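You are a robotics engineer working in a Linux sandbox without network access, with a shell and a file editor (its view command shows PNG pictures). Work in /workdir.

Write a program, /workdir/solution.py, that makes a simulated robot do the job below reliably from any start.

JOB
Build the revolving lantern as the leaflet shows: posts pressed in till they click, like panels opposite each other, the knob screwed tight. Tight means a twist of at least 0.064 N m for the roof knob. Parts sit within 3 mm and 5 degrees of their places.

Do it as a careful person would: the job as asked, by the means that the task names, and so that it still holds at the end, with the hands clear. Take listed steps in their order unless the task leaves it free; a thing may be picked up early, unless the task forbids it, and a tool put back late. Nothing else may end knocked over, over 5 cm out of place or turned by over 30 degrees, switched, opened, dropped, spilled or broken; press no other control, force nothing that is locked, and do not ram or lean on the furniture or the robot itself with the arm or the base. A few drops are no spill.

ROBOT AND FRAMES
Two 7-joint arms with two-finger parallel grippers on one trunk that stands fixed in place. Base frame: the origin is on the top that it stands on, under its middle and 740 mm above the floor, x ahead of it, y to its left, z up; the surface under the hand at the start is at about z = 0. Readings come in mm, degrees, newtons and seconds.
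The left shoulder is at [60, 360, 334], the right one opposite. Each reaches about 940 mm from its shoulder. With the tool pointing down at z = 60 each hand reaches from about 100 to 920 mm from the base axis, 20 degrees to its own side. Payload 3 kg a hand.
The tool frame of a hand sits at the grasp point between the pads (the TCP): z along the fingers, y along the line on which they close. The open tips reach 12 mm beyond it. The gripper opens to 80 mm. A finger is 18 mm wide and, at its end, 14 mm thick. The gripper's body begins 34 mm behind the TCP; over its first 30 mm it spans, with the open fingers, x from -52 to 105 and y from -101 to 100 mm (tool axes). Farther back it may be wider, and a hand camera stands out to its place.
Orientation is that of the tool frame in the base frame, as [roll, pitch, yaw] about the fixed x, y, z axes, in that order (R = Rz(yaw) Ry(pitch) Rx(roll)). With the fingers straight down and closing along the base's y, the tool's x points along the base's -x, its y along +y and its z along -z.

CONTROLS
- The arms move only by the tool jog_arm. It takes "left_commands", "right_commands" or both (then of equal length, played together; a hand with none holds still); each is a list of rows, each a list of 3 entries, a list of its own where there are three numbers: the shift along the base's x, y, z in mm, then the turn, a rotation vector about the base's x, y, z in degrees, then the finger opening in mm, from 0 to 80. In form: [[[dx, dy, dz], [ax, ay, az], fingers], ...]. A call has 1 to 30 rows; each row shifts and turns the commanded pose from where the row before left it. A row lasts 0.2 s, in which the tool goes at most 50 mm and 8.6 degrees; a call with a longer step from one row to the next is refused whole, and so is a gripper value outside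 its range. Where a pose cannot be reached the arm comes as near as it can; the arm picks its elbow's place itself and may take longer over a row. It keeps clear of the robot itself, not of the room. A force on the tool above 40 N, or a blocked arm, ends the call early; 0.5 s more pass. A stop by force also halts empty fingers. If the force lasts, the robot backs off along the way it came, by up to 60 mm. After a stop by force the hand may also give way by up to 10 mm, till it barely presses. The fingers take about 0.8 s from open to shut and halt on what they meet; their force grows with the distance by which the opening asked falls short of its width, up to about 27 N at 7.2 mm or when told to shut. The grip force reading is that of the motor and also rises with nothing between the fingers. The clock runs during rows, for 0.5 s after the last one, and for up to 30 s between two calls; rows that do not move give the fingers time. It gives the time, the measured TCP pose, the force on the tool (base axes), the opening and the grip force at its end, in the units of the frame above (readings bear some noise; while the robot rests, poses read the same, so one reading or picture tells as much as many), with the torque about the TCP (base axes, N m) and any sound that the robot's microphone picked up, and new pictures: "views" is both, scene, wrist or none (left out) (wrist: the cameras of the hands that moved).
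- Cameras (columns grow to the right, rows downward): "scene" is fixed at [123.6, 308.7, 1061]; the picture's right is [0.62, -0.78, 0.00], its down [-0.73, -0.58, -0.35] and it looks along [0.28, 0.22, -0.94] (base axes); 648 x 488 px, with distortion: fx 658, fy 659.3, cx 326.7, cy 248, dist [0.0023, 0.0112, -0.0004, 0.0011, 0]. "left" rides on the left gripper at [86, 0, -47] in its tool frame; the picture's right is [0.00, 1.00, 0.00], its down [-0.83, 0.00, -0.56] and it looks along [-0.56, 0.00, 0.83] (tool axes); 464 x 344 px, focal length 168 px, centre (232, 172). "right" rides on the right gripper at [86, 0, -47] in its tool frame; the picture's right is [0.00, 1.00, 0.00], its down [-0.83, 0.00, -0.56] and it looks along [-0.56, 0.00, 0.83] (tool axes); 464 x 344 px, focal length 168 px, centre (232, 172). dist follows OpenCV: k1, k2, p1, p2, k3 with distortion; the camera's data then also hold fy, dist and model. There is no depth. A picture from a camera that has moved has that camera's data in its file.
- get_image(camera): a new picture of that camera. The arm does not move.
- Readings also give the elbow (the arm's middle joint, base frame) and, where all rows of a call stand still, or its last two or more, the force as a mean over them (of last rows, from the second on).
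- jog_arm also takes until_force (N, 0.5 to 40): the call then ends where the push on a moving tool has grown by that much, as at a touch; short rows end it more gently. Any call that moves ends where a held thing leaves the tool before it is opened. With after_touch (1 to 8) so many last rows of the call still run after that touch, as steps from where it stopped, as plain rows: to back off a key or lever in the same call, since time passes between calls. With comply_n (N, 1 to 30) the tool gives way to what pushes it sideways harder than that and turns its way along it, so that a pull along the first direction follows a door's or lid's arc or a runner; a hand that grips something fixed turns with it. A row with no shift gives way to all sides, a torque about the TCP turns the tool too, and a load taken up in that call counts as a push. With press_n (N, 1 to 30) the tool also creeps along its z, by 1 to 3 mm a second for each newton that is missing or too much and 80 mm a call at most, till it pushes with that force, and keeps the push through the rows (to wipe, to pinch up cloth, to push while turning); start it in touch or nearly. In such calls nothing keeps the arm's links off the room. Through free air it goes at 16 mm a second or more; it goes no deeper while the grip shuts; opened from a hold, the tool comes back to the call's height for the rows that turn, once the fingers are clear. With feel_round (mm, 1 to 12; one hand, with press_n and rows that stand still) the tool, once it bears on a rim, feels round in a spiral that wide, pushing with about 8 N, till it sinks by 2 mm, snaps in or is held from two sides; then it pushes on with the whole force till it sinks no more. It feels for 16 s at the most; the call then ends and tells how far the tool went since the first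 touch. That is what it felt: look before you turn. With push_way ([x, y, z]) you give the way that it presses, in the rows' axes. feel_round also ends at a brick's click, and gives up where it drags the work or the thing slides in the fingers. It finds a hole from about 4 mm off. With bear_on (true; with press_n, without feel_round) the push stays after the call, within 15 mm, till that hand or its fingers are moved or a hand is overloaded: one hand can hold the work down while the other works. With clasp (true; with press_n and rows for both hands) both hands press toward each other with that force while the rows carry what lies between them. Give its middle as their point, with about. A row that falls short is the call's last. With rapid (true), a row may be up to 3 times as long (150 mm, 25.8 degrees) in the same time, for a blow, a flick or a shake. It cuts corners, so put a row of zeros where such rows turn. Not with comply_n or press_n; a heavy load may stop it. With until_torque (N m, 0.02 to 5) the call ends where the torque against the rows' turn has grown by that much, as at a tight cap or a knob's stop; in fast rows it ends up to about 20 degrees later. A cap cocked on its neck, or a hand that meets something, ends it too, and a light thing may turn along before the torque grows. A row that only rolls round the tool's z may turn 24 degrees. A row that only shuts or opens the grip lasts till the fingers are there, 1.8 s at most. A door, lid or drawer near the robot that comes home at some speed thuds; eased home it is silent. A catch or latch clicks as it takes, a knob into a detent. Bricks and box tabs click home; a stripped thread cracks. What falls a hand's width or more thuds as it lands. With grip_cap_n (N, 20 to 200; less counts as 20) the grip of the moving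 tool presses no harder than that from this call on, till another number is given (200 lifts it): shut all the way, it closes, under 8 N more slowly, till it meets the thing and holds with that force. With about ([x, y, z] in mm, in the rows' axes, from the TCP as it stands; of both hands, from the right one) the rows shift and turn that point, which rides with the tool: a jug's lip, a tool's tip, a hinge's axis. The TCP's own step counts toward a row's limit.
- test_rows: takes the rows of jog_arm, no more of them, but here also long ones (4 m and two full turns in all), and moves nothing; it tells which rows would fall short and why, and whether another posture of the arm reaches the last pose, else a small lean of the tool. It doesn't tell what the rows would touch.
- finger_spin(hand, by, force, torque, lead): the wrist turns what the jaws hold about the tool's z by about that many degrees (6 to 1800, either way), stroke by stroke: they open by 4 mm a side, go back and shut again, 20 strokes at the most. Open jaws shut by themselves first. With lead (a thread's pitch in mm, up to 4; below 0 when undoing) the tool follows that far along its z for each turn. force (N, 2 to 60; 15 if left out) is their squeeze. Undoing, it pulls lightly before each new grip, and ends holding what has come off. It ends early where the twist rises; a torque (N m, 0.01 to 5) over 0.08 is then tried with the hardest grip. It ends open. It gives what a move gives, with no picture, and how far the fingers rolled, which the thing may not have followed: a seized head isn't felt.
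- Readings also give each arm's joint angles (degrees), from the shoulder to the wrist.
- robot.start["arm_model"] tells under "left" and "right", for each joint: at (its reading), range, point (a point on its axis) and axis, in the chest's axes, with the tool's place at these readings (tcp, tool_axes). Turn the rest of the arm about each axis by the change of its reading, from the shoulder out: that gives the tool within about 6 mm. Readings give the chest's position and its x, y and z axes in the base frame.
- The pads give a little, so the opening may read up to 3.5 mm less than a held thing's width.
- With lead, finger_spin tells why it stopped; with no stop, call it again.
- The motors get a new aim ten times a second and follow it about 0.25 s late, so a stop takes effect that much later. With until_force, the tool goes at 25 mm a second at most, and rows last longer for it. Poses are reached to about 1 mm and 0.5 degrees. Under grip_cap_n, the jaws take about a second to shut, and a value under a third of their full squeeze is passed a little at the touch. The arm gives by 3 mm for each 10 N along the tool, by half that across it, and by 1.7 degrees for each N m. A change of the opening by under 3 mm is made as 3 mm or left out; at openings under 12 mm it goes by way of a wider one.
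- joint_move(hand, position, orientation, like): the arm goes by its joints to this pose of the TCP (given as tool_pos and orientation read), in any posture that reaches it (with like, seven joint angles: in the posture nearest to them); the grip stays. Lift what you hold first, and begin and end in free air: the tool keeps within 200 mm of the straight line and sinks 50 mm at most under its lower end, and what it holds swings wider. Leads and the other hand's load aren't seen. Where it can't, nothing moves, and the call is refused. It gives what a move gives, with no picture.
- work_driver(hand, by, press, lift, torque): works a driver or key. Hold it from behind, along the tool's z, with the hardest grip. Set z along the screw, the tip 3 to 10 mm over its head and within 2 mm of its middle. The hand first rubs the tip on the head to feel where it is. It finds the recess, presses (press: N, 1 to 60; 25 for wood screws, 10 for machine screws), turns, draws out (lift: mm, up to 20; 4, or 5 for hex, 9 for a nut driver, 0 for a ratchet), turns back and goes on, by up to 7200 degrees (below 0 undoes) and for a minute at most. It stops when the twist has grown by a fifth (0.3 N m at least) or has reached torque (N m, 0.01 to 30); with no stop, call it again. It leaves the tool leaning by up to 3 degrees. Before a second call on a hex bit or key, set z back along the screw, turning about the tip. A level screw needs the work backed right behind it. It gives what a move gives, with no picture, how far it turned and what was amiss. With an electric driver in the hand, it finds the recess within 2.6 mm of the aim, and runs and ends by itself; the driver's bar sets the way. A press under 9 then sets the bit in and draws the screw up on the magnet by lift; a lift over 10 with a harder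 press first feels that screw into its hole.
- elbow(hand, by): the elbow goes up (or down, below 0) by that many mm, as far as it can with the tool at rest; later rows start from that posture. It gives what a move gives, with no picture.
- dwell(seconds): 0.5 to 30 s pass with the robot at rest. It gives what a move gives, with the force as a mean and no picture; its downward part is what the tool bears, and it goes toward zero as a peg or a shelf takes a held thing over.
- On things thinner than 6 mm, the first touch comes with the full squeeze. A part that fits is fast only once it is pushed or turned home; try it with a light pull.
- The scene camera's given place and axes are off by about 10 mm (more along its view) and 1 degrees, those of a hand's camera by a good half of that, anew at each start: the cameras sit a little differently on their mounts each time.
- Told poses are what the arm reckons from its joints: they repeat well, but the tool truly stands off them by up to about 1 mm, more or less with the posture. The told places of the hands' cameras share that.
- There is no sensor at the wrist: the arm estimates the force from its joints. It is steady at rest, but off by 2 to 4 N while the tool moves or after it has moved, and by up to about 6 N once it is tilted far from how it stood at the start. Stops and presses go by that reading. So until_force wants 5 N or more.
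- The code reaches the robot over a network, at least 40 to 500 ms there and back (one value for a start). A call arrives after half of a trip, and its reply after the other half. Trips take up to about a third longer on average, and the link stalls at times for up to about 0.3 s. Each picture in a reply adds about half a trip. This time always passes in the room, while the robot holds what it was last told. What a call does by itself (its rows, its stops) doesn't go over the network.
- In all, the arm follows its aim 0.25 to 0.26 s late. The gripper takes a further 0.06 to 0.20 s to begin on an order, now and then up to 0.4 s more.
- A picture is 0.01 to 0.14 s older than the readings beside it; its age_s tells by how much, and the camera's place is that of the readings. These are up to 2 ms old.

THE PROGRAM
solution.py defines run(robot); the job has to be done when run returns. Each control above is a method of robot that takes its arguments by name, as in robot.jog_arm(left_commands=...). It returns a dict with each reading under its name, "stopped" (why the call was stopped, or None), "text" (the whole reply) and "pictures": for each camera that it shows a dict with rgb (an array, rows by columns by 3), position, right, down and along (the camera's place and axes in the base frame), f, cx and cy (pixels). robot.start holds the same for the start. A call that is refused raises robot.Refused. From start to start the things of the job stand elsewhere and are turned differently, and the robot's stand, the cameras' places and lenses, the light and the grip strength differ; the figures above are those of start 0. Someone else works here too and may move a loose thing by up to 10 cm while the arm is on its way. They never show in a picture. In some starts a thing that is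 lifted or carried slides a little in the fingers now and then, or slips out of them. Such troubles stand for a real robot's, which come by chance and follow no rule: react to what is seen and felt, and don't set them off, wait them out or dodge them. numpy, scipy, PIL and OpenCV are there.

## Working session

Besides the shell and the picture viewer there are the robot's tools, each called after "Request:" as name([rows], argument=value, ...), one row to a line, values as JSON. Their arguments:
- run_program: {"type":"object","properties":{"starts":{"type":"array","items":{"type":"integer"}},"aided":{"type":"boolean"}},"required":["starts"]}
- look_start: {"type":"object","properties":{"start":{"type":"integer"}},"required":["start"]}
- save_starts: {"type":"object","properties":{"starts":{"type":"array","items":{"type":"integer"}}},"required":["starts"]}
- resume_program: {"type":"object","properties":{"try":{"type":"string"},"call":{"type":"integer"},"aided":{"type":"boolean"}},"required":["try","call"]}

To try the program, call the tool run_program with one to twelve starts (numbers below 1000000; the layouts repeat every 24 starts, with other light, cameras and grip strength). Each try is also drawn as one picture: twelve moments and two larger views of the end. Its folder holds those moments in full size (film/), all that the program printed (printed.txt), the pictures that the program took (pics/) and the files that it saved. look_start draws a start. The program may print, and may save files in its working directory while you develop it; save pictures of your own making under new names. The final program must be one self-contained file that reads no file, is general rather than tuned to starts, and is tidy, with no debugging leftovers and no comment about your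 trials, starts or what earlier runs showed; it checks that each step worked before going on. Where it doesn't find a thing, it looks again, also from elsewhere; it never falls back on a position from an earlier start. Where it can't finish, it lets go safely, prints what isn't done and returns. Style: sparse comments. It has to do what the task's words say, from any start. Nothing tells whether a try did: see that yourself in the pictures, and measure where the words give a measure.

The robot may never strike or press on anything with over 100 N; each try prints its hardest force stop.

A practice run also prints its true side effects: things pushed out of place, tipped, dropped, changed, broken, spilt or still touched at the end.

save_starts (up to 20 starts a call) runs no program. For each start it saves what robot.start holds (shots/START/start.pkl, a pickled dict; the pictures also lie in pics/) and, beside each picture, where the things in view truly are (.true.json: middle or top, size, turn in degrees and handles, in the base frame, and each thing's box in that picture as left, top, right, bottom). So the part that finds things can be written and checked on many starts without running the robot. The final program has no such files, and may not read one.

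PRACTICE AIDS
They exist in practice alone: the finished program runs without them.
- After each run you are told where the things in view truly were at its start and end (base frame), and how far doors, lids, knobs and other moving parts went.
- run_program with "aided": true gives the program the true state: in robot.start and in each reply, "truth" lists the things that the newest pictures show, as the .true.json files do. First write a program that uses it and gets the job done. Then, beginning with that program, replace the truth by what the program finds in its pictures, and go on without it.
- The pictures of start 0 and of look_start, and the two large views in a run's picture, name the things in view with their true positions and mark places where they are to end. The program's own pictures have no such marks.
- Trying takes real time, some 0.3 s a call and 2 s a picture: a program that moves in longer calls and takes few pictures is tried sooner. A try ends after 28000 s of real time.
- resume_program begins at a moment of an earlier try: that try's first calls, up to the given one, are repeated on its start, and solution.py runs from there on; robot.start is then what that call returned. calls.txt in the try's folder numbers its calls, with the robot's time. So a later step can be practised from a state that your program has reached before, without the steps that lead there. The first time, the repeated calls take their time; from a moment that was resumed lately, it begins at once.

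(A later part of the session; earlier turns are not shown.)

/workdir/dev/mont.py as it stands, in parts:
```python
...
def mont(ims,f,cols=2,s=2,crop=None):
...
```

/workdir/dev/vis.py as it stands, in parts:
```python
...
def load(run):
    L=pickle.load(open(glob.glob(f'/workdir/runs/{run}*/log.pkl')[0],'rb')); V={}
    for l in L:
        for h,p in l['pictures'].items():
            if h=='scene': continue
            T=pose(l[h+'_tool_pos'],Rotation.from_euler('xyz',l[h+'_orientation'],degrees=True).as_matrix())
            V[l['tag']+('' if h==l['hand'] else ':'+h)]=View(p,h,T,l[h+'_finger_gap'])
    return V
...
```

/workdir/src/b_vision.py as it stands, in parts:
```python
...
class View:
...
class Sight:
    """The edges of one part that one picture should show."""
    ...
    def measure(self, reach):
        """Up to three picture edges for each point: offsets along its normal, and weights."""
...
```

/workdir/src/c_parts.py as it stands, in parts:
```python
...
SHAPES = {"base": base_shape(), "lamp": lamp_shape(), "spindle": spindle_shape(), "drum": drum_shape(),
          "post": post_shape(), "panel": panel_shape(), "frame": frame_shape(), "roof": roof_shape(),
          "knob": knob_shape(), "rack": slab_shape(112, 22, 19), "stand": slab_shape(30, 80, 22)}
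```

```bash
cd /workdir; python3 - <<'E'
import pickle,glob,re
o=pickle.load(open(glob.glob('runs/010*/reach.pkl')[0],'rb'))
def why(t):
    m=re.search(r'\(row (\d+): (.*?); short by',t)
    if not m: return None,''
    w=m.group(2); w='b' if "robot's body" in w else 'o' if 'other arm' in w else 'self' if 'itself' in w else 'j'+''.join(re.findall(r'\d',w.split('at its')[0])) if 'joint' in w else w[:6]
    return int(m.group(1)),w
last=None
for e in o:
    r,w=why(e[5])
    if e[:2]!=last: print('\n',*e[:2],end=': '); last=e[:2]
    print('%d/%d→%s %s'%(e[2],e[3],e[4][r-2] if r and r>1 else ('none' if r else 'all'),w),end='|')
E
echo; head -60 runs/010*/notes.txt | cut -c1-230
```

```text
 right 125: 0/0→110 b|0/45→all |0/90→110 b|0/180→all |-35/0→None b|-35/45→none b|-35/90→none b|-35/180→None b|35/0→all |35/45→100 b|35/90→70 b|35/180→all |
 right 240: 0/0→80 b|0/45→all |0/90→80 b|0/180→all |-35/0→all |-35/45→all |-35/90→70 b|-35/180→all |35/0→all |35/45→all |35/90→70 b|35/180→all |
 right 330: 0/0→all |0/45→all |0/90→all |0/180→all |-35/0→all |-35/45→all |-35/90→all |-35/180→all |35/0→all |35/45→all |35/90→all |35/180→all |
 left 125: 0/0→110 b|0/-45→all |0/-90→110 b|0/-180→all |-35/0→90 b|-35/-45→110 b|-35/-90→70 b|-35/-180→all |35/0→140 b|35/-45→140 b|35/-90→140 b|35/-180→140 b|
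 left 240: 0/0→90 b|0/-45→all |0/-90→90 b|0/-180→all |-35/0→all |-35/-45→all |-35/-90→70 b|-35/-180→all |35/0→all |35/-45→all |35/-90→70 b|35/-180→all |
 left 330: 0/0→70 b|0/-45→all |0/-90→all |0/-180→all |-35/0→all |-35/-45→all |-35/-90→all |-35/-180→all |35/0→all |35/-45→all |35/-90→all |35/-180→all |
#0 lens left [ 7.07 -3.51 -0.59  0.26 -0.24 -0.15 -0.44  0.05 -0.5 ] 0.94
#1 lens right [ 2.24 -0.87  1.71 -0.25  0.02  0.96  0.33  0.24 -0.57] 0.95
#2 survey
  no right 1.77 0.00
  no right 1.77 0.00
  no right 1.77 0.00
  no right 1.77 0.00
  no right 2.18 12.00
  no right 2.18 12.00
  no right 2.59 12.00
  no right 2.59 12.00
  no right 2.61 12.00
  no right 2.61 12.00
  no right 2.64 12.00
  no right 2.64 12.00
== lamp left 5.95 tilt 34.00 0
#3 refit lamp [ 0.54  0.39  0.42  0.   -0.   -0.  ] 0.90 [0.18 0.2  0.63]
#4 refit lamp [-0.36 -0.27  0.88  0.   -0.   -0.01] 0.90 [0.12 0.13 0.44]
down l t158 [260.2 370.9  25.4] F[-3.  -0.2  0.2] M[0.15, -0.53, 0.06] gap 55.5/0 
shut l t159 [260.1 370.9  25.4] F[-2.5 -1.8  0.7] M[0.23, -0.35, -0.03] gap 33.8/24 
lifted l t160 [259.6 371.1  50. ] F[-0.4 -2.  -0.6] M[0.23, -0.27, -0.23] gap 33.8/26 
#5 held lamp [ 1.11 -0.03  0.62 -0.02 -0.14 -0.01] 0.86 [0.43 0.11 0.33]
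#6 lantern [-0.3  -0.25 -0.15  0.01  0.    0.59] 1.00 [0.09 0.09 0.2 ]
off [ 0.63 -1.02 67.55] [ 0.28  0.   -0.91] l t171 [225.8 -83.9 105.4] F[-2.8 -0.1 -0.6] M[-0.11, -0.24, 0.22] gap 33.8/25 
#7 held lamp [ 0.33  0.02 -0.17 -0.01 -0.22 -0.01] 0.84 [0.44 0.11 0.36]
#8 lantern [-0.01  0.08  0.3   0.02  0.01  0.02] 0.99 [0.06 0.07 0.1 ]
off [-0.21 -0.34 20.88] [ 0.11  0.14 -0.05] l t173 [224.9 -84.7  58.7] F[-1.6 -1.4 -0.3] M[-0.04, 0.04, 0.3] gap 33.8/26 
#9 held lamp [ 0.22  0.04 -0.18 -0.02 -0.18 -0.02] 0.86 [0.45 0.11 0.36]
#10 lantern [ 0.17  0.02 -0.22  0.01  0.01 -0.  ] 0.95 [0.06 0.06 0.09]
off [ 0.04 -0.3  12.57] [ 0.24  0.27 -0.05] l t174 [225.  -84.4  49.9] F[-2.4 -1.4 -0.1] M[-0.05, -0.19, 0.32] gap 33.8/25 
in 15.80 l t176 [225.  -84.4  39.2] F[-3.1 -0.6  0.8] M[-0.22, -0.22, 0.13] gap 33.7/24 stopped in row 4 (left hand): the force on the tool changed by as much as was asked; the commanded pose now lies on the row's line, as far alo
rest 16.00 l t177 [224.  -84.8  39.4] F[-3.  -0.4  0.5] M[-0.16, -0.21, 0.16] gap 33.7/25 
press 16.01 l t180 [224.1 -85.2  39.4] F[-3.4  1.9  7. ] M[-0.14, -0.23, 0.13] gap 33.5/26 
rest 16.01 l t180 [224.2 -85.2  39.4] F[-2.8  1.5  6.5] M[-0.14, -0.14, 0.16] gap 33.5/25 
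#11 held lamp [ 0.17  0.05 -0.27 -0.08 -0.51 -0.06] 0.88 [0.44 0.12 0.33]
    truth lantern base [226.0, -84.0, 11.0] 166.00 0 [0.0, 22.0]
    truth round lamp [225.0, -85.0, 26.0] 93.00 0 [14.0, 38.0]
#12 refit lamp [-0.99 -0.56  1.53 -0.    0.   -0.  ] 0.98 [0.19 0.12 0.5 ]
#13 lantern [-0.63 -0.27  1.42  0.01 -0.    0.01] 0.80 [0.08 0.08 0.27]
  no right 1.52 0.00
  no right 1.52 0.00
  no right 1.52 0.00
  no right 1.52 0.00
== spindle left 7.10 tilt 55.00 0
#14 refit spindle [-2.12 -2.74 -0.   -1.99  1.26 -0.  ] 1.00 [0.63 0.74 0.7 ]
#15 refit spindle [-0.52 -1.74  0.03 -1.11  0.46  0.03] 0.96 [0.42 0.37 0.68]
down l t219 [241.  261.3 105.2] F[-2.3 -1.6  0.8] M[-0.1, 0.04, 0.09] gap 23.6/0 
shut l t221 [241.  261.2 105.4] F[-2.1 -1.   1.7] M[-0.01, -0.05, 0.02] gap 2.9/26 
lifted l t222 [240.6 261.5 129.6] F[-1.2 -1.  -0.4] M[-0.17, 0.0, 0.1] gap 2.9/25 
#16 held spindle [0. 0. 0. 0. 0. 0.] 0.00 [0.7 0.3 0.7]
#17 lantern [ 0.65  0.64 -0.89  0.   -0.    0.1 ] 1.00 [0.17 0.16 0.43]
off [-0.39  1.04 82.65] [ 0.31 -0.33 -0.16] l t228 [224.5 -83.9 200.5] F[-0.4 -2.1  0. ] M[0.22, -0.32, -0.43] gap 2.9/26 
#18 held spindle [0. 0. 0. 0. 0. 0.] 0.00 [0.7 0.3 0.7]
#19 lantern [-0.19 -0.41 -0.57  0.   -0.   -0.08] 1.00 [0.12 0.12 0.28]
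off [-0.11 -0.39 34.12] [-0.15  0.17  0.18] l t230 [225.6 -84.2 151.4] F[-2.1 -3.  -0.8] M[0.28, -0.48, -0.32] gap 2.9/25 
#20 held spindle [0. 0. 0. 0. 0. 0.] 0.00 [0.7 0.3 0.7]
#21 lantern [ 0.2   0.11 -0.12  0.   -0.    0.01] 1.00 [0.11 0.11 0.27]
off [-0.37 -0.25 27.94] [-0.15  0.17  0.17] l t232 [225.5 -84.1 145.1] F[-1.1 -2.5 -2. ] M[0.12, -0.22, -0.38] gap 2.9/25 
in 20.10 l t234 [225.8 -84.1 121.5] F[-0.9 -3.1  0.9] M[0.21, -0.19, -0.31] gap 3.2/24 stopped in row 8 (left hand): the force on the tool changed by as much as was asked; the commanded pose now lies on the row's line, as far alon
rest 20.10 l t235 [225.7 -84.1 121.5] F[-0.9 -3.2  0.3] M[0.24, -0.17, -0.33] gap 3.2/25 
```

```bash
cd /workdir; tail -n +61 runs/010*/notes.txt | grep -v '^#\|  no \|^down\|^lifted\|^rest' | sed 's/stopped in row \([0-9]*\).*asked;.*/STOP\1/; s/ M\[[^]]*\]//' | cut -c1-210
```

```text
press 19.90 l t238 [226.4 -84.3 121.3] F[-0.7 -2.5 10.2] gap 3.2/25 
    truth lantern base [226.0, -84.0, 11.0] 166.00 0 [0.0, 22.0]
    truth brass spindle [228.0, -84.0, 72.0] 37.00 3 [20.0, 124.0]
== drum left 0.25 tilt 0.00 0
shut l t259 [409.  -94.4  43.3] F[-1.   0.6  0.9] gap 53.6/3 
off [  0.09   0.35 122.29] [ 0.17 -0.04 -0.42] l t265 [225.9 -84.3 223.6] F[-1.7 -0.3  0.5] gap 53.6/3 
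off [ 0.36 -0.5  73.87] [ 0.06 -0.12  0.07] l t267 [225.8 -83.7 175.3] F[-3.6 -1.1 -1. ] gap 53.6/4 
off [ 0.01 -0.67 67.21] [-0.29  0.29  0.09] l t268 [225.8 -83.8 168.5] F[-1.2 -1.   0.6] gap 53.6/3 
in 59.57 l t272 [226.6 -84.8 101.8] F[-2.   0.8  4.2] gap 53.6/3 
press 57.07 l t276 [225.8 -84.8  99.3] F[-0.9  0.3  3.5] gap 53.6/3 
    truth lantern base [226.0, -84.0, 11.0] 166.00 0 [0.0, 22.0]
    truth picture drum [208.0, -85.0, 100.0] 150.00 60 [54.0, 145.0]
== post left 0.00 tilt 0.00 0
shut l t294 [417.  260.  119.4] F[-0.6 -1.   0.6] gap 18.0/25 
off [ 0.87 -1.6  72.06] [-1.09 -0.38  0.04] l t304 [ 159.5 -122.5  195. ] F[-1.2 -1.   1. ] gap 18.0/25 
off [-0.08  0.41 25.8 ] [-0.05 -0.02 -0.01] l t306 [ 159.8 -123.2  149. ] F[-1.4 -0.1  0.1] gap 18.0/25 
off [ 0.61 -0.48 19.6 ] [-0.28 -0.02 -0.01] l t307 [ 160.6 -122.5  142.8] F[-0.9 -0.3 -1.6] gap 18.0/25 
in 8.86 l t309 [ 161.1 -123.5  123.8] F[-1.8  0.5  2.5] gap 18.0/25 STOP6
press 7.56 l t313 [ 162.2 -124.5  122.5] F[ 0.3  5.6 19.7] gap 18.0/25 heard: snap
    truth lantern base [225.0, -84.0, 11.0] 166.00 0 [0.0, 22.0]
    truth grooved post [160.0, -124.0, 78.0] 76.00 0 [9.0, 146.0]
== post left 0.18 tilt 0.00 0
shut l t332 [374.2 260.4 120.1] F[-0.5 -0.6 -1. ] gap 18.0/24 
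off [-0.27 -3.06 74.83] [-1.53 -0.17  0.1 ] l t341 [ 264.8 -150.8  197.2] F[-0.8  0.  -0.9] gap 18.0/25 
off [-0.07 -1.26 25.95] [-0.54  0.1   0.05] l t344 [ 264.9 -150.2  148.2] F[-1.3  0.7  0.7] gap 18.0/25 
off [-0.28  0.36 19.21] [ 0.14 -0.03  0.24] l t345 [ 264.6 -150.6  141. ] F[-1.9  1.2  0.1] gap 18.0/25 
in 10.83 l t347 [ 264.6 -150.6  124.1] F[-0.1  0.3  1.9] gap 18.0/25 STOP6
press 9.63 l t350 [ 265.  -151.3  122.9] F[-3.   4.9 21.3] gap 18.0/25 heard: snap
    truth lantern base [226.0, -85.0, 11.0] 166.00 0 [0.0, 22.0]
    truth grooved post [160.0, -124.0, 78.0] 76.00 0 [9.0, 146.0]
    truth grooved post [265.0, -151.0, 78.0] 75.00 0 [9.0, 146.0]
== post right 0.20 tilt 0.00 0
shut r t388 [330.7 260.1 119.3] F[ 0.2 -0.4  1.2] gap 17.8/25 
off [-1.05 -4.64 73.39] [-2.17  0.26  0.69] r t399 [291.6 -46.5 195.6] F[ 0.5 -0.8  1.9] gap 18.0/25 
off [-0.38 -2.26 24.83] [-0.89  0.16 -0.12] r t401 [291.6 -46.1 148.2] F[-1.9  0.7  0.8] gap 18.0/25 
off [ 0.28  2.75 18.79] [ 0.92 -0.04  0.14] r t402 [290.8 -45.5 142.8] F[-1.  -0.1  0. ] gap 18.0/25 
in 21.72 r t404 [291.  -45.5 135.3] F[-1.1 -0.9  1.2] gap 18.0/25 STOP4
press 21.31 r t408 [293.6 -44.3 134.9] F[-0.7 -2.9 23. ] gap 18.0/25 
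    truth lantern base [226.0, -85.0, 11.0] 166.00 0 [0.0, 22.0]
    truth grooved post [160.0, -124.0, 78.0] 76.00 0 [9.0, 146.0]
    truth grooved post [265.0, -151.0, 78.0] 75.00 0 [9.0, 146.0]
== post right 1.32 tilt 10.00 0
shut r t424 [284.8 261.7 120. ] F[ 0.6 -0.5  2.2] gap 18.1/25 
off [ 2.   -0.43 73.48] [ 0.05 -0.23  0.12] r t434 [187.6 -16.8 197.3] F[ 0.5  0.4 -1. ] gap 17.2/25 
off [ 0.61 -1.08 26.42] [-0.37 -0.18 -0.11] r t436 [186.4 -18.6 149.5] F[-0.5  2.   1.2] gap 17.2/25 
off [ 0.49 -0.79 19.51] [-0.49 -0.02 -0.27] r t437 [185.8 -18.9 141.9] F[ 1.  -1.7  1. ] gap 17.2/25 
in 28.04 r t438 [186.1 -18.2 141.5] F[0.6 0.8 2.1] gap 17.2/25 STOP2
press 24.05 r t442 [187.4 -17.3 137.5] F[ 0.9 -4.1 23.1] gap 17.3/24 heard: snap
    truth lantern base [226.0, -84.0, 11.0] 165.00 0 [0.0, 22.0]
    truth grooved post [160.0, -122.0, 78.0] 75.00 0 [9.0, 146.0]
    truth grooved post [264.0, -150.0, 78.0] 75.00 0 [9.0, 146.0]
    truth grooved post [187.0, -18.0, 78.0] 75.00 0 [9.0, 146.0]
== panel left 1.31 tilt 0.00 0
shut l t473 [404.1 400.1 104.5] F[-0.8  0.8  1.1] gap 3.0/25 
off [  2.12   0.59 167.92] [ 0.5  -0.13 -0.2 ] l t480 [ 210.5 -135.6  291.8] F[-1.2 -1.5  0.8] gap 3.0/25 
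off [ -1.14  -0.19 120.46] [ 0.07  0.37 -0.26] l t482 [ 212.8 -135.9  244.4] F[-0.3  0.8  0.6] gap 3.0/25 
off [ -0.54   0.02 112.68] [-0.31  0.33 -0.31] l t483 [ 211.6 -136.7  236.5] F[-0.7 -1.2  0.3] gap 3.0/25 
in 22.87 l t489 [ 212.  -136.1  122.7] F[-0.8  0.6  0.7] gap 3.0/25 
press 22.08 l t492 [ 211.9 -136.7  121.9] F[-2.6  1.4  5.9] gap 3.0/25 
    truth lantern base [226.0, -84.0, 11.0] 165.00 0 [0.0, 22.0]
    truth red lantern panel [212.0, -136.0, 76.0] 165.00 1 [22.0, 130.0]
== panel left 1.10 tilt 0.00 0
shut l t509 [444.6 398.5 104.7] F[ 0.4 -0.7 -0.6] gap 3.0/25 
off [  1.24  -0.54 169.3 ] [ 0.29 -0.43  0.36] l t518 [239.4 -31.5 291.7] F[-0.9  0.2  0.9] gap 3.0/25 
off [ -0.84   0.53 121.56] [-0.03  0.37 -0.27] l t520 [238.6 -30.2 243. ] F[-1.9 -0.4  1.9] gap 3.0/25 
off [ -0.11  -0.45 113.27] [-0.45  0.05  0.26] l t521 [238.9 -31.  234. ] F[-1.5 -1.2  0.2] gap 3.0/25 
in 21.78 l t527 [238.8 -31.8 121.5] F[-1.2 -0.1  0.7] gap 3.0/25 STOP20
press 21.68 l t531 [238.9 -32.2 121.4] F[-2.5  1.3  6.5] gap 3.0/25 
    truth lantern base [226.0, -84.0, 11.0] 165.00 0 [0.0, 22.0]
    truth red lantern panel [212.0, -136.0, 76.0] 165.00 0 [22.0, 130.0]
    truth red lantern panel [239.0, -32.0, 76.0] -15.00 1 [22.0, 130.0]
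== panel left 1.10 tilt 0.00 0
shut l t548 [483.8 397.7 105.2] F[-0.6  0.5  0.1] gap 3.0/25 
off [  0.67   0.54 166.7 ] [-0.19 -0.32  0.04] l t556 [278.6 -96.8 290.5] F[-1.8 -1.7  0.5] gap 3.0/25 
off [  0.34  -0.87 120.05] [-0.27 -0.45  0.04] l t558 [277.6 -96.2 243.9] F[-0.6  0.   1.4] gap 3.0/25 
off [ -1.48   0.08 113.48] [ 0.08  0.38 -0.09] l t559 [277.7 -96.2 237. ] F[-1.4 -0.5  2. ] gap 3.0/25 
in 22.55 l t564 [277.5 -96.5 122.6] F[-1.5 -0.8  0.9] gap 3.0/25 
press 22.15 l t568 [278.2 -97.1 122.2] F[-1.6 -0.1  5.8] gap 3.0/25 
    truth lantern base [226.0, -84.0, 11.0] 165.00 0 [0.0, 22.0]
    truth red lantern panel [212.0, -136.0, 76.0] 165.00 0 [22.0, 130.0]
    truth yellow lantern panel [279.0, -97.0, 76.0] -105.00 1 [22.0, 130.0]
    truth red lantern panel [239.0, -31.0, 76.0] -15.00 0 [22.0, 130.0]
== panel left 0.26 tilt 0.00 0
shut l t586 [524.9 396.  105.9] F[-1.  -0.5  0.9] gap 3.0/25 
off [ -0.63   1.46 167.79] [ 0.17 -0.07 -0.21] l t594 [174.7 -69.5 292.5] F[-1.4 -0.7  0.8] gap 3.0/25 
off [  0.53   0.15 121.48] [ 0.26 -0.24 -0.07] l t596 [173.2 -70.1 245.2] F[-0.9 -0.8  0.2] gap 3.0/24 
off [ -1.73  -0.3  112.19] [ 0.01  0.77 -0.14] l t597 [172.9 -70.4 236.2] F[-1.8 -0.1  0.2] gap 3.0/25 
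in 31.26 l t602 [173.2 -70.6 132.2] F[-0.2  0.8  0.3] gap 3.0/24 STOP19
press 29.36 l t606 [173.3 -70.5 130.3] F[-1.9  1.7  5. ] gap 3.0/25 
    truth lantern base [226.0, -84.0, 11.0] 165.00 0 [0.0, 22.0]
    truth red lantern panel [212.0, -136.0, 76.0] 165.00 0 [22.0, 130.0]
    truth yellow lantern panel [278.0, -97.0, 76.0] -105.00 0 [22.0, 130.0]
    truth red lantern panel [239.0, -31.0, 76.0] -15.00 0 [22.0, 130.0]
    truth yellow lantern panel [173.0, -71.0, 76.0] -104.00 0 [22.0, 130.0]
== frame left 0.00 tilt 0.00 0
shut l t623 [293.8  91.9  13.9] F[-1.8  0.5  4.9] gap 27.5/25 
off [ 0.59 -0.01 75.19] [-0.45 -0.28  0.07] l t628 [ 210.9 -135.8  219.7] F[-1.8 -0.5 -0.5] gap 0.0/19 
off [-0.32 -0.25 28.67] [-0.45  0.16 -0.04] l t630 [ 211.1 -136.   171.4] F[-1.5 -0.8 -0.8] gap 0.0/19 
off [-0.24  0.05 19.76] [0.37 0.35 0.03] l t632 [ 211.  -136.   163.6] F[-1.5  0.1 -0.5] gap 0.0/19 
in 128.80 l t634 [ 211.1 -136.6  142.1] F[-1.3  0.6  1.4] gap 0.0/19 
press 128.61 l t637 [ 211.2 -136.7  142. ] F[-0.8  0.8  7.4] gap 0.0/20 
    truth lantern base [226.0, -84.0, 11.0] 165.00 0 [0.0, 22.0]
== roof left 0.00 tilt 0.00 0
shut l t656 [451.1  78.9  57.2] F[-2.4 -0.9  0.9] gap 21.4/25 
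off [-1.33  0.09 75.26] [-0.06 -0.03 -0.38] l t663 [225.6 -84.1 264.2] F[-0.8  0.4  0.3] gap 21.4/25 
off [ 0.13  0.28 26.91] [-0.08 -0.12 -0.46] l t666 [224.4 -83.9 215.9] F[-1.3  0.2  0. ] gap 21.4/25 
off [ 0.54 -0.21 20.14] [-0.08 -0.1   0.17] l t667 [224.3 -83.1 208.9] F[-0.1 -1.1  0. ] gap 21.4/25 
in 133.58 l t669 [224.8 -83.6 190.8] F[-1.7 -1.4  1.5] gap 21.4/25 STOP6
press 132.49 l t673 [225.  -83.9 189.7] F[-1.4 -0.8  6.7] gap 21.4/25 
    truth lantern base [226.0, -84.0, 11.0] 165.00 0 [0.0, 22.0]
    truth lantern roof [225.0, -85.0, 169.0] 166.00 6 [123.0, 214.0]
```

View /workdir/runs/010_start17/film.png

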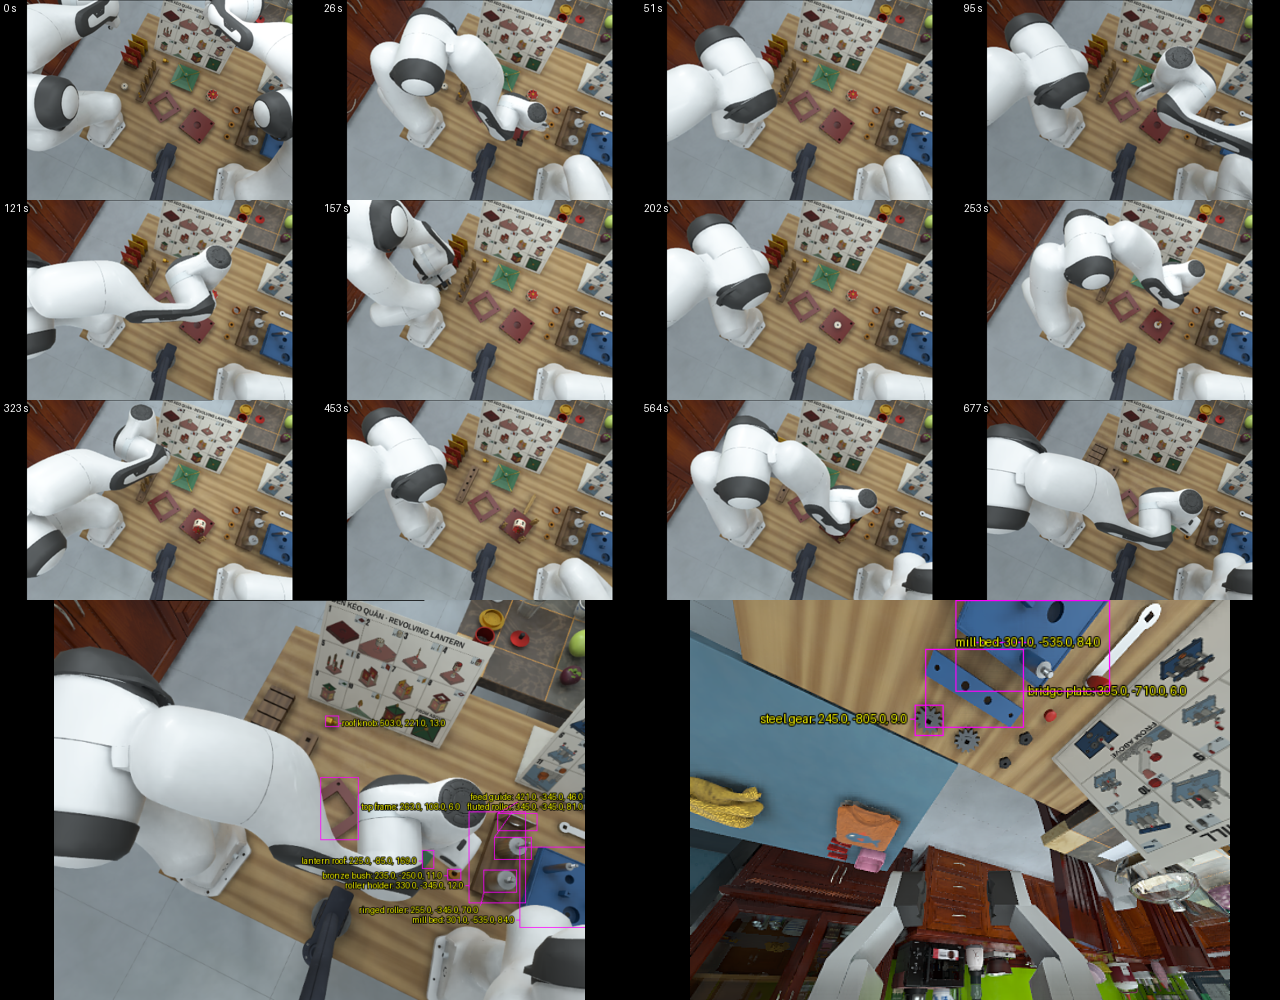

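```bash
cd /workdir; cat > dev/see.py <<'E'
import sys,pickle,glob
sys.path.insert(0,'/workdir/dev')
for f in sorted(glob.glob('/workdir/src/[a-h]_*.py')): exec(open(f).read())
np.set_printoptions(precision=2,suppress=True,linewidth=170)
from mont import mont
def load(run):
    V,L=pickle.load(open(glob.glob(f'/workdir/runs/{run}*/log.pkl')[0],'rb')); W=[]
    for d in V:
        v=View.__new__(View); v.__dict__=dict(d,rgb=d['rgb'].astype(np.float32)); W.append(v)
    return [[(W[i],c,SHAPES.get(k),F,[(SHAPES[a],b) for a,b in o if a]) for i,c,k,F,o in E] for E in L]
def overlay(entries,size=520,pad=14,dots=True,box=None):
    v=entries[-1][0]; entries=[e for e in entries if e[0] is v]
    SS=[Sight(*e) for e in entries]; SS=[S for S in SS if len(S.points)]
    if box is None:
        a=np.vstack([S.pixels for S in SS]) if SS else np.array([[150,120],[310,330]])
        c=(a.min(0)+a.max(0))/2; h=np.ptp(a,axis=0).max()/2+pad
    else: c=np.array(box[:2],float); h=box[2]
    s=size/(2*h); M=np.array([[s,0,size/2-s*c[0]],[0,s,size/2-s*c[1]]])
    im=cv2.warpAffine(v.rgb[:,:,::-1].astype(np.uint8),M,(size,size),flags=cv2.INTER_CUBIC)
    for S in SS if dots else []:
        S.measure(2); ok=((np.abs(S.offsets)<0.9)&(S.weights>0.15)).any(1)
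        for p,o in zip(S.pixels,ok): cv2.circle(im,tuple(int(round(t*16)) for t in M@[*p,1]),24,(0,255,0) if o else (255,0,255),-1,cv2.LINE_AA,4)
    return im
if __name__=='__main__':
    L=load(sys.argv[1]); ims=[]
    for t in sys.argv[2].split(','):
        n=int(t.rstrip('rf')); ims.append((t,overlay(L[n],int(sys.argv[4]) if len(sys.argv)>4 else 480,dots='r' not in t,box=(232,172,232) if 'f' in t else None)))
    mont(ims,'/workdir/tmp/a.png',int(sys.argv[3]) if len(sys.argv)>3 else 4,1)
E
grep '^#' runs/010*/notes.txt | sed -n 37,84p | grep -v lantern | cut -c1-110
```

```text
#36 refit post [ 0.52  0.02 -0.28  0.19 -2.02 -1.96] 0.83 [1.74 0.41 0.68]
#37 refit post [ 1.81 -0.45 -0.37 -0.55 -0.65  1.31] 0.77 [1.53 0.29 0.5 ]
#38 held post [0.03 0.14 0.42 0.17 1.04 0.01] 0.85 [0.55 0.13 0.32]
#40 held post [-0.27  0.1   0.08 -0.08  0.17 -0.02] 0.86 [0.55 0.13 0.32]
#42 held post [-0.12 -0.03  0.28  0.09  0.22 -0.06] 0.85 [0.55 0.13 0.32]
#44 held post [-0.51 -0.12  0.1   0.5  -1.22 -0.11] 0.87 [0.55 0.13 0.32]
#45 refit post [-0.75 -0.37  0.02  0.5   1.16  0.4 ] 0.82 [0.47 0.31 0.59]
#47 refit post [ 0.63  0.   -0.18 -0.11 -0.37 -0.35] 0.88 [1.7  0.37 0.68]
#48 refit post [ 1.39  0.24  0.45  0.26 -0.66  0.23] 0.80 [1.43 0.24 0.44]
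#49 held post [ 0.39  0.19  0.    0.15  1.63 -0.2 ] 0.86 [0.6  0.12 0.65]
#51 held post [ 0.17 -0.07 -0.28  0.11  0.12 -0.32] 0.87 [0.6  0.12 0.65]
#53 held post [ 0.1   0.05 -0.23 -0.01  0.01 -0.19] 0.87 [0.59 0.12 0.65]
#55 held post [ 0.06  0.06 -0.2   0.37  0.01 -0.22] 0.89 [0.6  0.12 0.65]
#56 refit post [ 0.72 -0.89  0.58 -0.24 -0.54  0.92] 0.85 [0.38 0.19 0.56]
#58 refit post [ 2.32  0.63 -0.18  0.24 -0.92 -1.28] 0.84 [1.73 0.5  0.68]
#59 refit post [ 1.21 -0.33  0.29 -0.   -0.48 -0.91] 0.80 [1.45 0.43 0.48]
#60 held post [ 0.62 -0.03  0.3  -0.32  2.17 -0.  ] 0.95 [0.62 0.13 0.67]
#62 held post [ 0.16 -0.02  0.25  0.03  0.95 -0.04] 0.96 [0.62 0.13 0.67]
#64 held post [-0.26 -0.02 -0.11 -0.   -0.56 -0.03] 0.93 [0.62 0.13 0.67]
#66 held post [-0.29  0.25 -0.07 -0.85 -0.7   0.07] 0.93 [0.62 0.13 0.67]
#67 refit post [-1.86  7.4   0.06  4.59 -0.36 -0.58] 0.44 [0.55 0.3  0.68]
#69 refit post [-1.73  2.17 -0.23  1.86  0.07  0.7 ] 0.82 [0.4  0.76 0.68]
#70 refit post [ 0.05 -0.15  0.57 -1.79  0.41  0.14] 0.80 [0.26 0.64 0.39]
#71 held post [ 0.08 -0.05 -0.06  0.05  0.33 -0.03] 0.75 [0.63 0.16 0.69]
#73 held post [-0.06  0.01 -0.08 -0.41 -0.05  0.07] 0.75 [0.63 0.16 0.69]
#75 held post [-0.02 -0.01 -0.08 -0.52  0.17  0.08] 0.75 [0.63 0.16 0.69]
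#77 held post [-0.22 -0.12  0.01  0.28 -0.19 -0.1 ] 0.78 [0.62 0.14 0.68]
#78 refit post [ 1.86  2.64  0.38  0.64 -0.35 -0.57] 0.93 [0.32 0.36 0.58]
#80 refit panel [-2.26 -0.6  -0.31 -0.15  2.32 -0.02] 1.00 [0.25 0.5  0.61]
#81 refit panel [-0.19 -0.42 -0.55 -0.01  0.17 -0.17] 0.94 [0.16 0.33 0.37]
#82 held panel [-0.56  0.05 -0.62 -0.17 -0.14 -0.28] 0.95 [0.4  0.12 0.51]
```

```bash
cd /workdir; python3 dev/see.py 010 59,64r,64,66r,70,75r,75,77r,20r,21,24f,34f 4 440; grep '^#' runs/010*/notes.txt | sed -n 23,36p | cut -c1-100
```

```text
#22 held spindle [0. 0. 0. 0. 0. 0.] 0.00 [0.7 0.3 0.7]
#23 refit spindle [-0.    1.5  -0.01  0.99 -1.85  0.  ] 0.85 [0.95 1.09 0.7 ]
#24 lantern [-0.41 -0.22  0.17  0.01 -0.01 -0.2 ] 0.85 [0.15 0.16 0.44]
#25 refit drum [-0.03  1.04  0.64 -0.   -0.   -0.  ] 0.75 [0.22 0.26 0.51]
#26 refit drum [ 0.17  0.02 -0.14 -0.   -0.01 -0.  ] 0.78 [0.14 0.16 0.22]
#27 held drum [-0.23 -0.12 -0.26  0.12 -0.26  0.  ] 0.76 [0.4  0.14 0.42]
#28 lantern [ 0.07  0.46 -0.07  0.   -0.01  0.14] 0.78 [0.12 0.1  0.29]
#29 held drum [ 0.23 -0.18 -0.13  0.02  0.02  0.  ] 0.76 [0.41 0.13 0.42]
#30 lantern [ 0.2  -0.09  0.26  0.02 -0.01  0.  ] 0.81 [0.1  0.08 0.23]
#31 held drum [ 0.04  0.01 -0.07  0.07  0.01  0.  ] 0.74 [0.39 0.13 0.41]
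#32 lantern [ 0.01  0.02 -0.07  0.01  0.   -0.01] 0.79 [0.11 0.08 0.22]
#33 held drum [ 0.05 -0.08 -0.12 -0.11 -0.38 -0.  ] 0.24 [0.41 0.16 0.46]
#34 refit drum [-2.63 -1.3  -0.22  0.    0.    0.  ] 0.23 [0.48 0.17 0.49]
#35 lantern [-0.17 -0.07 -0.12 -0.    0.    0.  ] 0.63 [0.1  0.09 0.2 ]
```

View /workdir/tmp/a.png

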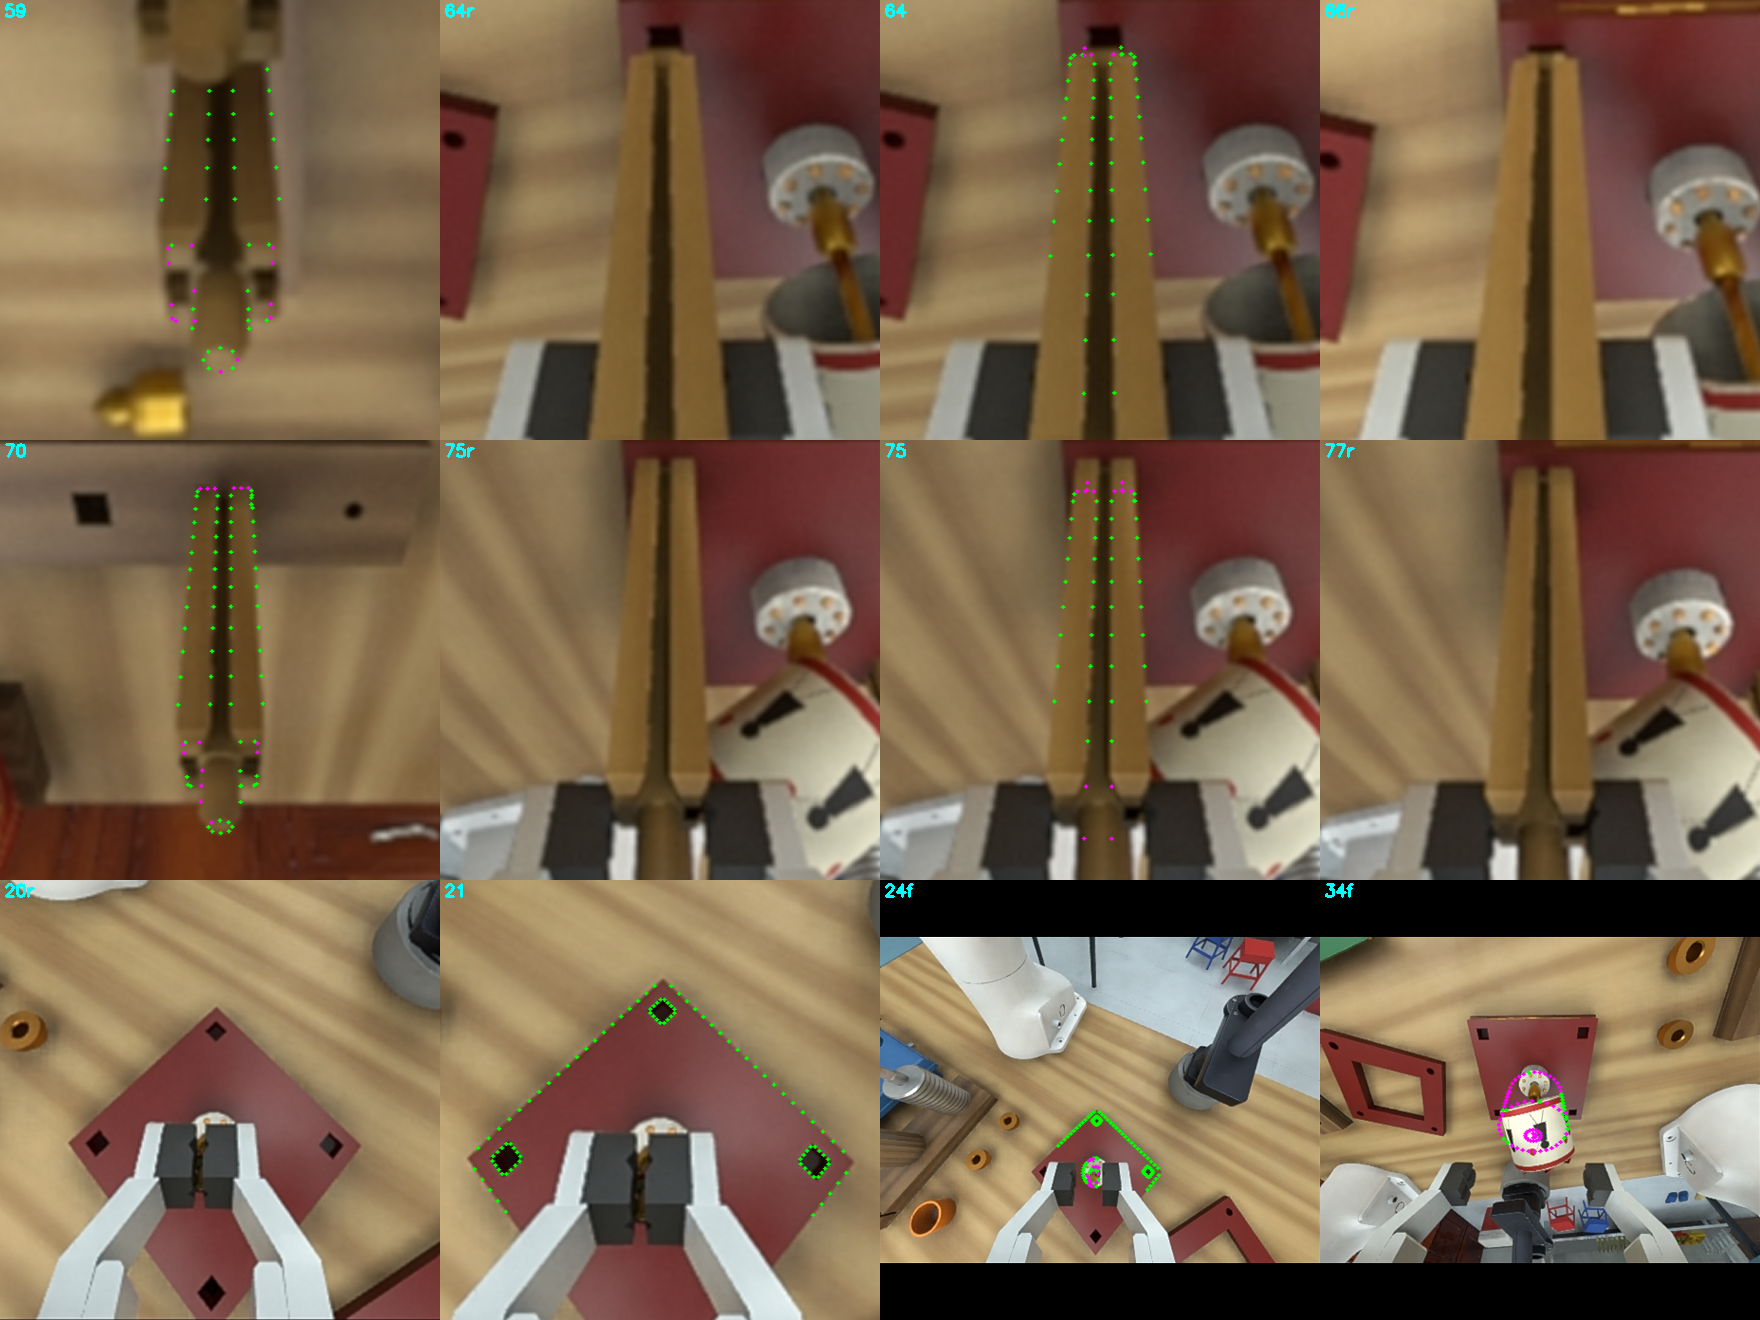

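```bash
cd /workdir; grep -A7 '== frame' runs/010*/notes.txt | cut -c1-200; grep -A6 '== post right 1.32' runs/010*/notes.txt | cut -c1-200; python3 dev/see.py 010 125f,126f,75f,64f 4 460;  grep -n 'frame' runs/010*/notes.txt | cut -c1-80; sed -n 395,402p runs/010*/calls.txt
```

```text
== frame left 0.00 tilt 0.00 0
#124 refit frame [-0.36  0.3  -0.15  0.02  0.    0.18] 0.95 [0.12 0.08 0.18]
#125 refit frame [ 0.09 -0.3   0.1   0.03  0.   -0.01] 0.98 [0.07 0.05 0.08]
down l t621 [293.9  91.9  13.9] F[-1.   0.5  0. ] M[-0.14, -0.24, 0.14] gap 48.0/0 
shut l t623 [293.8  91.9  13.9] F[-1.8  0.5  4.9] M[0.01, -0.39, 0.08] gap 27.5/25 
lifted l t624 [294.1  91.5  39.5] F[-2.2 -0.4 -1. ] M[-0.08, -0.51, 0.05] gap 27.5/25 
#126 held frame [ 0.01  0.14  0.15  0.26 -0.24  0.05] 0.26 [0.25 0.19 0.37]
#127 lantern [ 0.34  0.07  0.83 -0.02 -0.03  0.01] 0.55 [0.1  0.14 0.2 ]
== post right 1.32 tilt 10.00 0
#69 refit post [-1.73  2.17 -0.23  1.86  0.07  0.7 ] 0.82 [0.4  0.76 0.68]
#70 refit post [ 0.05 -0.15  0.57 -1.79  0.41  0.14] 0.80 [0.26 0.64 0.39]
down r t423 [284.8 261.7 120. ] F[ 0.6 -0.6  1.9] M[-0.02, 0.06, -0.04] gap 36.0/0 
shut r t424 [284.8 261.7 120. ] F[ 0.6 -0.5  2.2] M[-0.01, 0.05, -0.05] gap 18.1/25 
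lifted r t426 [285.2 261.5 144.7] F[ 0.  -0.8 -1.1] M[0.1, 0.01, 0.0] gap 17.2/25 
#71 held post [ 0.08 -0.05 -0.06  0.05  0.33 -0.03] 0.75 [0.63 0.16 0.69]
303:== frame left 0.00 tilt 0.00 0
304:#124 refit frame [-0.36  0.3  -0.15  0.02  0.    0.18] 0.95 [0.12 0.08 0.18]
305:#125 refit frame [ 0.09 -0.3   0.1   0.03  0.   -0.01] 0.98 [0.07 0.05 0.08]
309:#126 held frame [ 0.01  0.14  0.15  0.26 -0.24  0.05] 0.26 [0.25 0.19 0.37]
312:#128 held frame [ 1.06 -0.33 -1.18  0.4   0.23  0.21] 0.35 [0.18 0.18 0.36]
315:#130 held frame [-0.14  0.13  0.33 -0.12  0.26 -0.03] 0.25 [0.25 0.19 0.43]
322:#132 held frame [ 0.57 -0.35 -0.84  0.04  1.86  0.59] 0.27 [0.26 0.19 0.33]
324:#133 refit frame [0.92 0.28 1.19 0.01 0.01 0.28] 0.31 [0.1  0.19 0.2 ]
395 617.9 s jog_arm
396 621.3 s jog_arm
397 622.7 s jog_arm
398 624.3 s jog_arm
399 625.6 s jog_arm
400 628.4 s jog_arm
401 630.3 s jog_arm
402 631.7 s jog_arm
```

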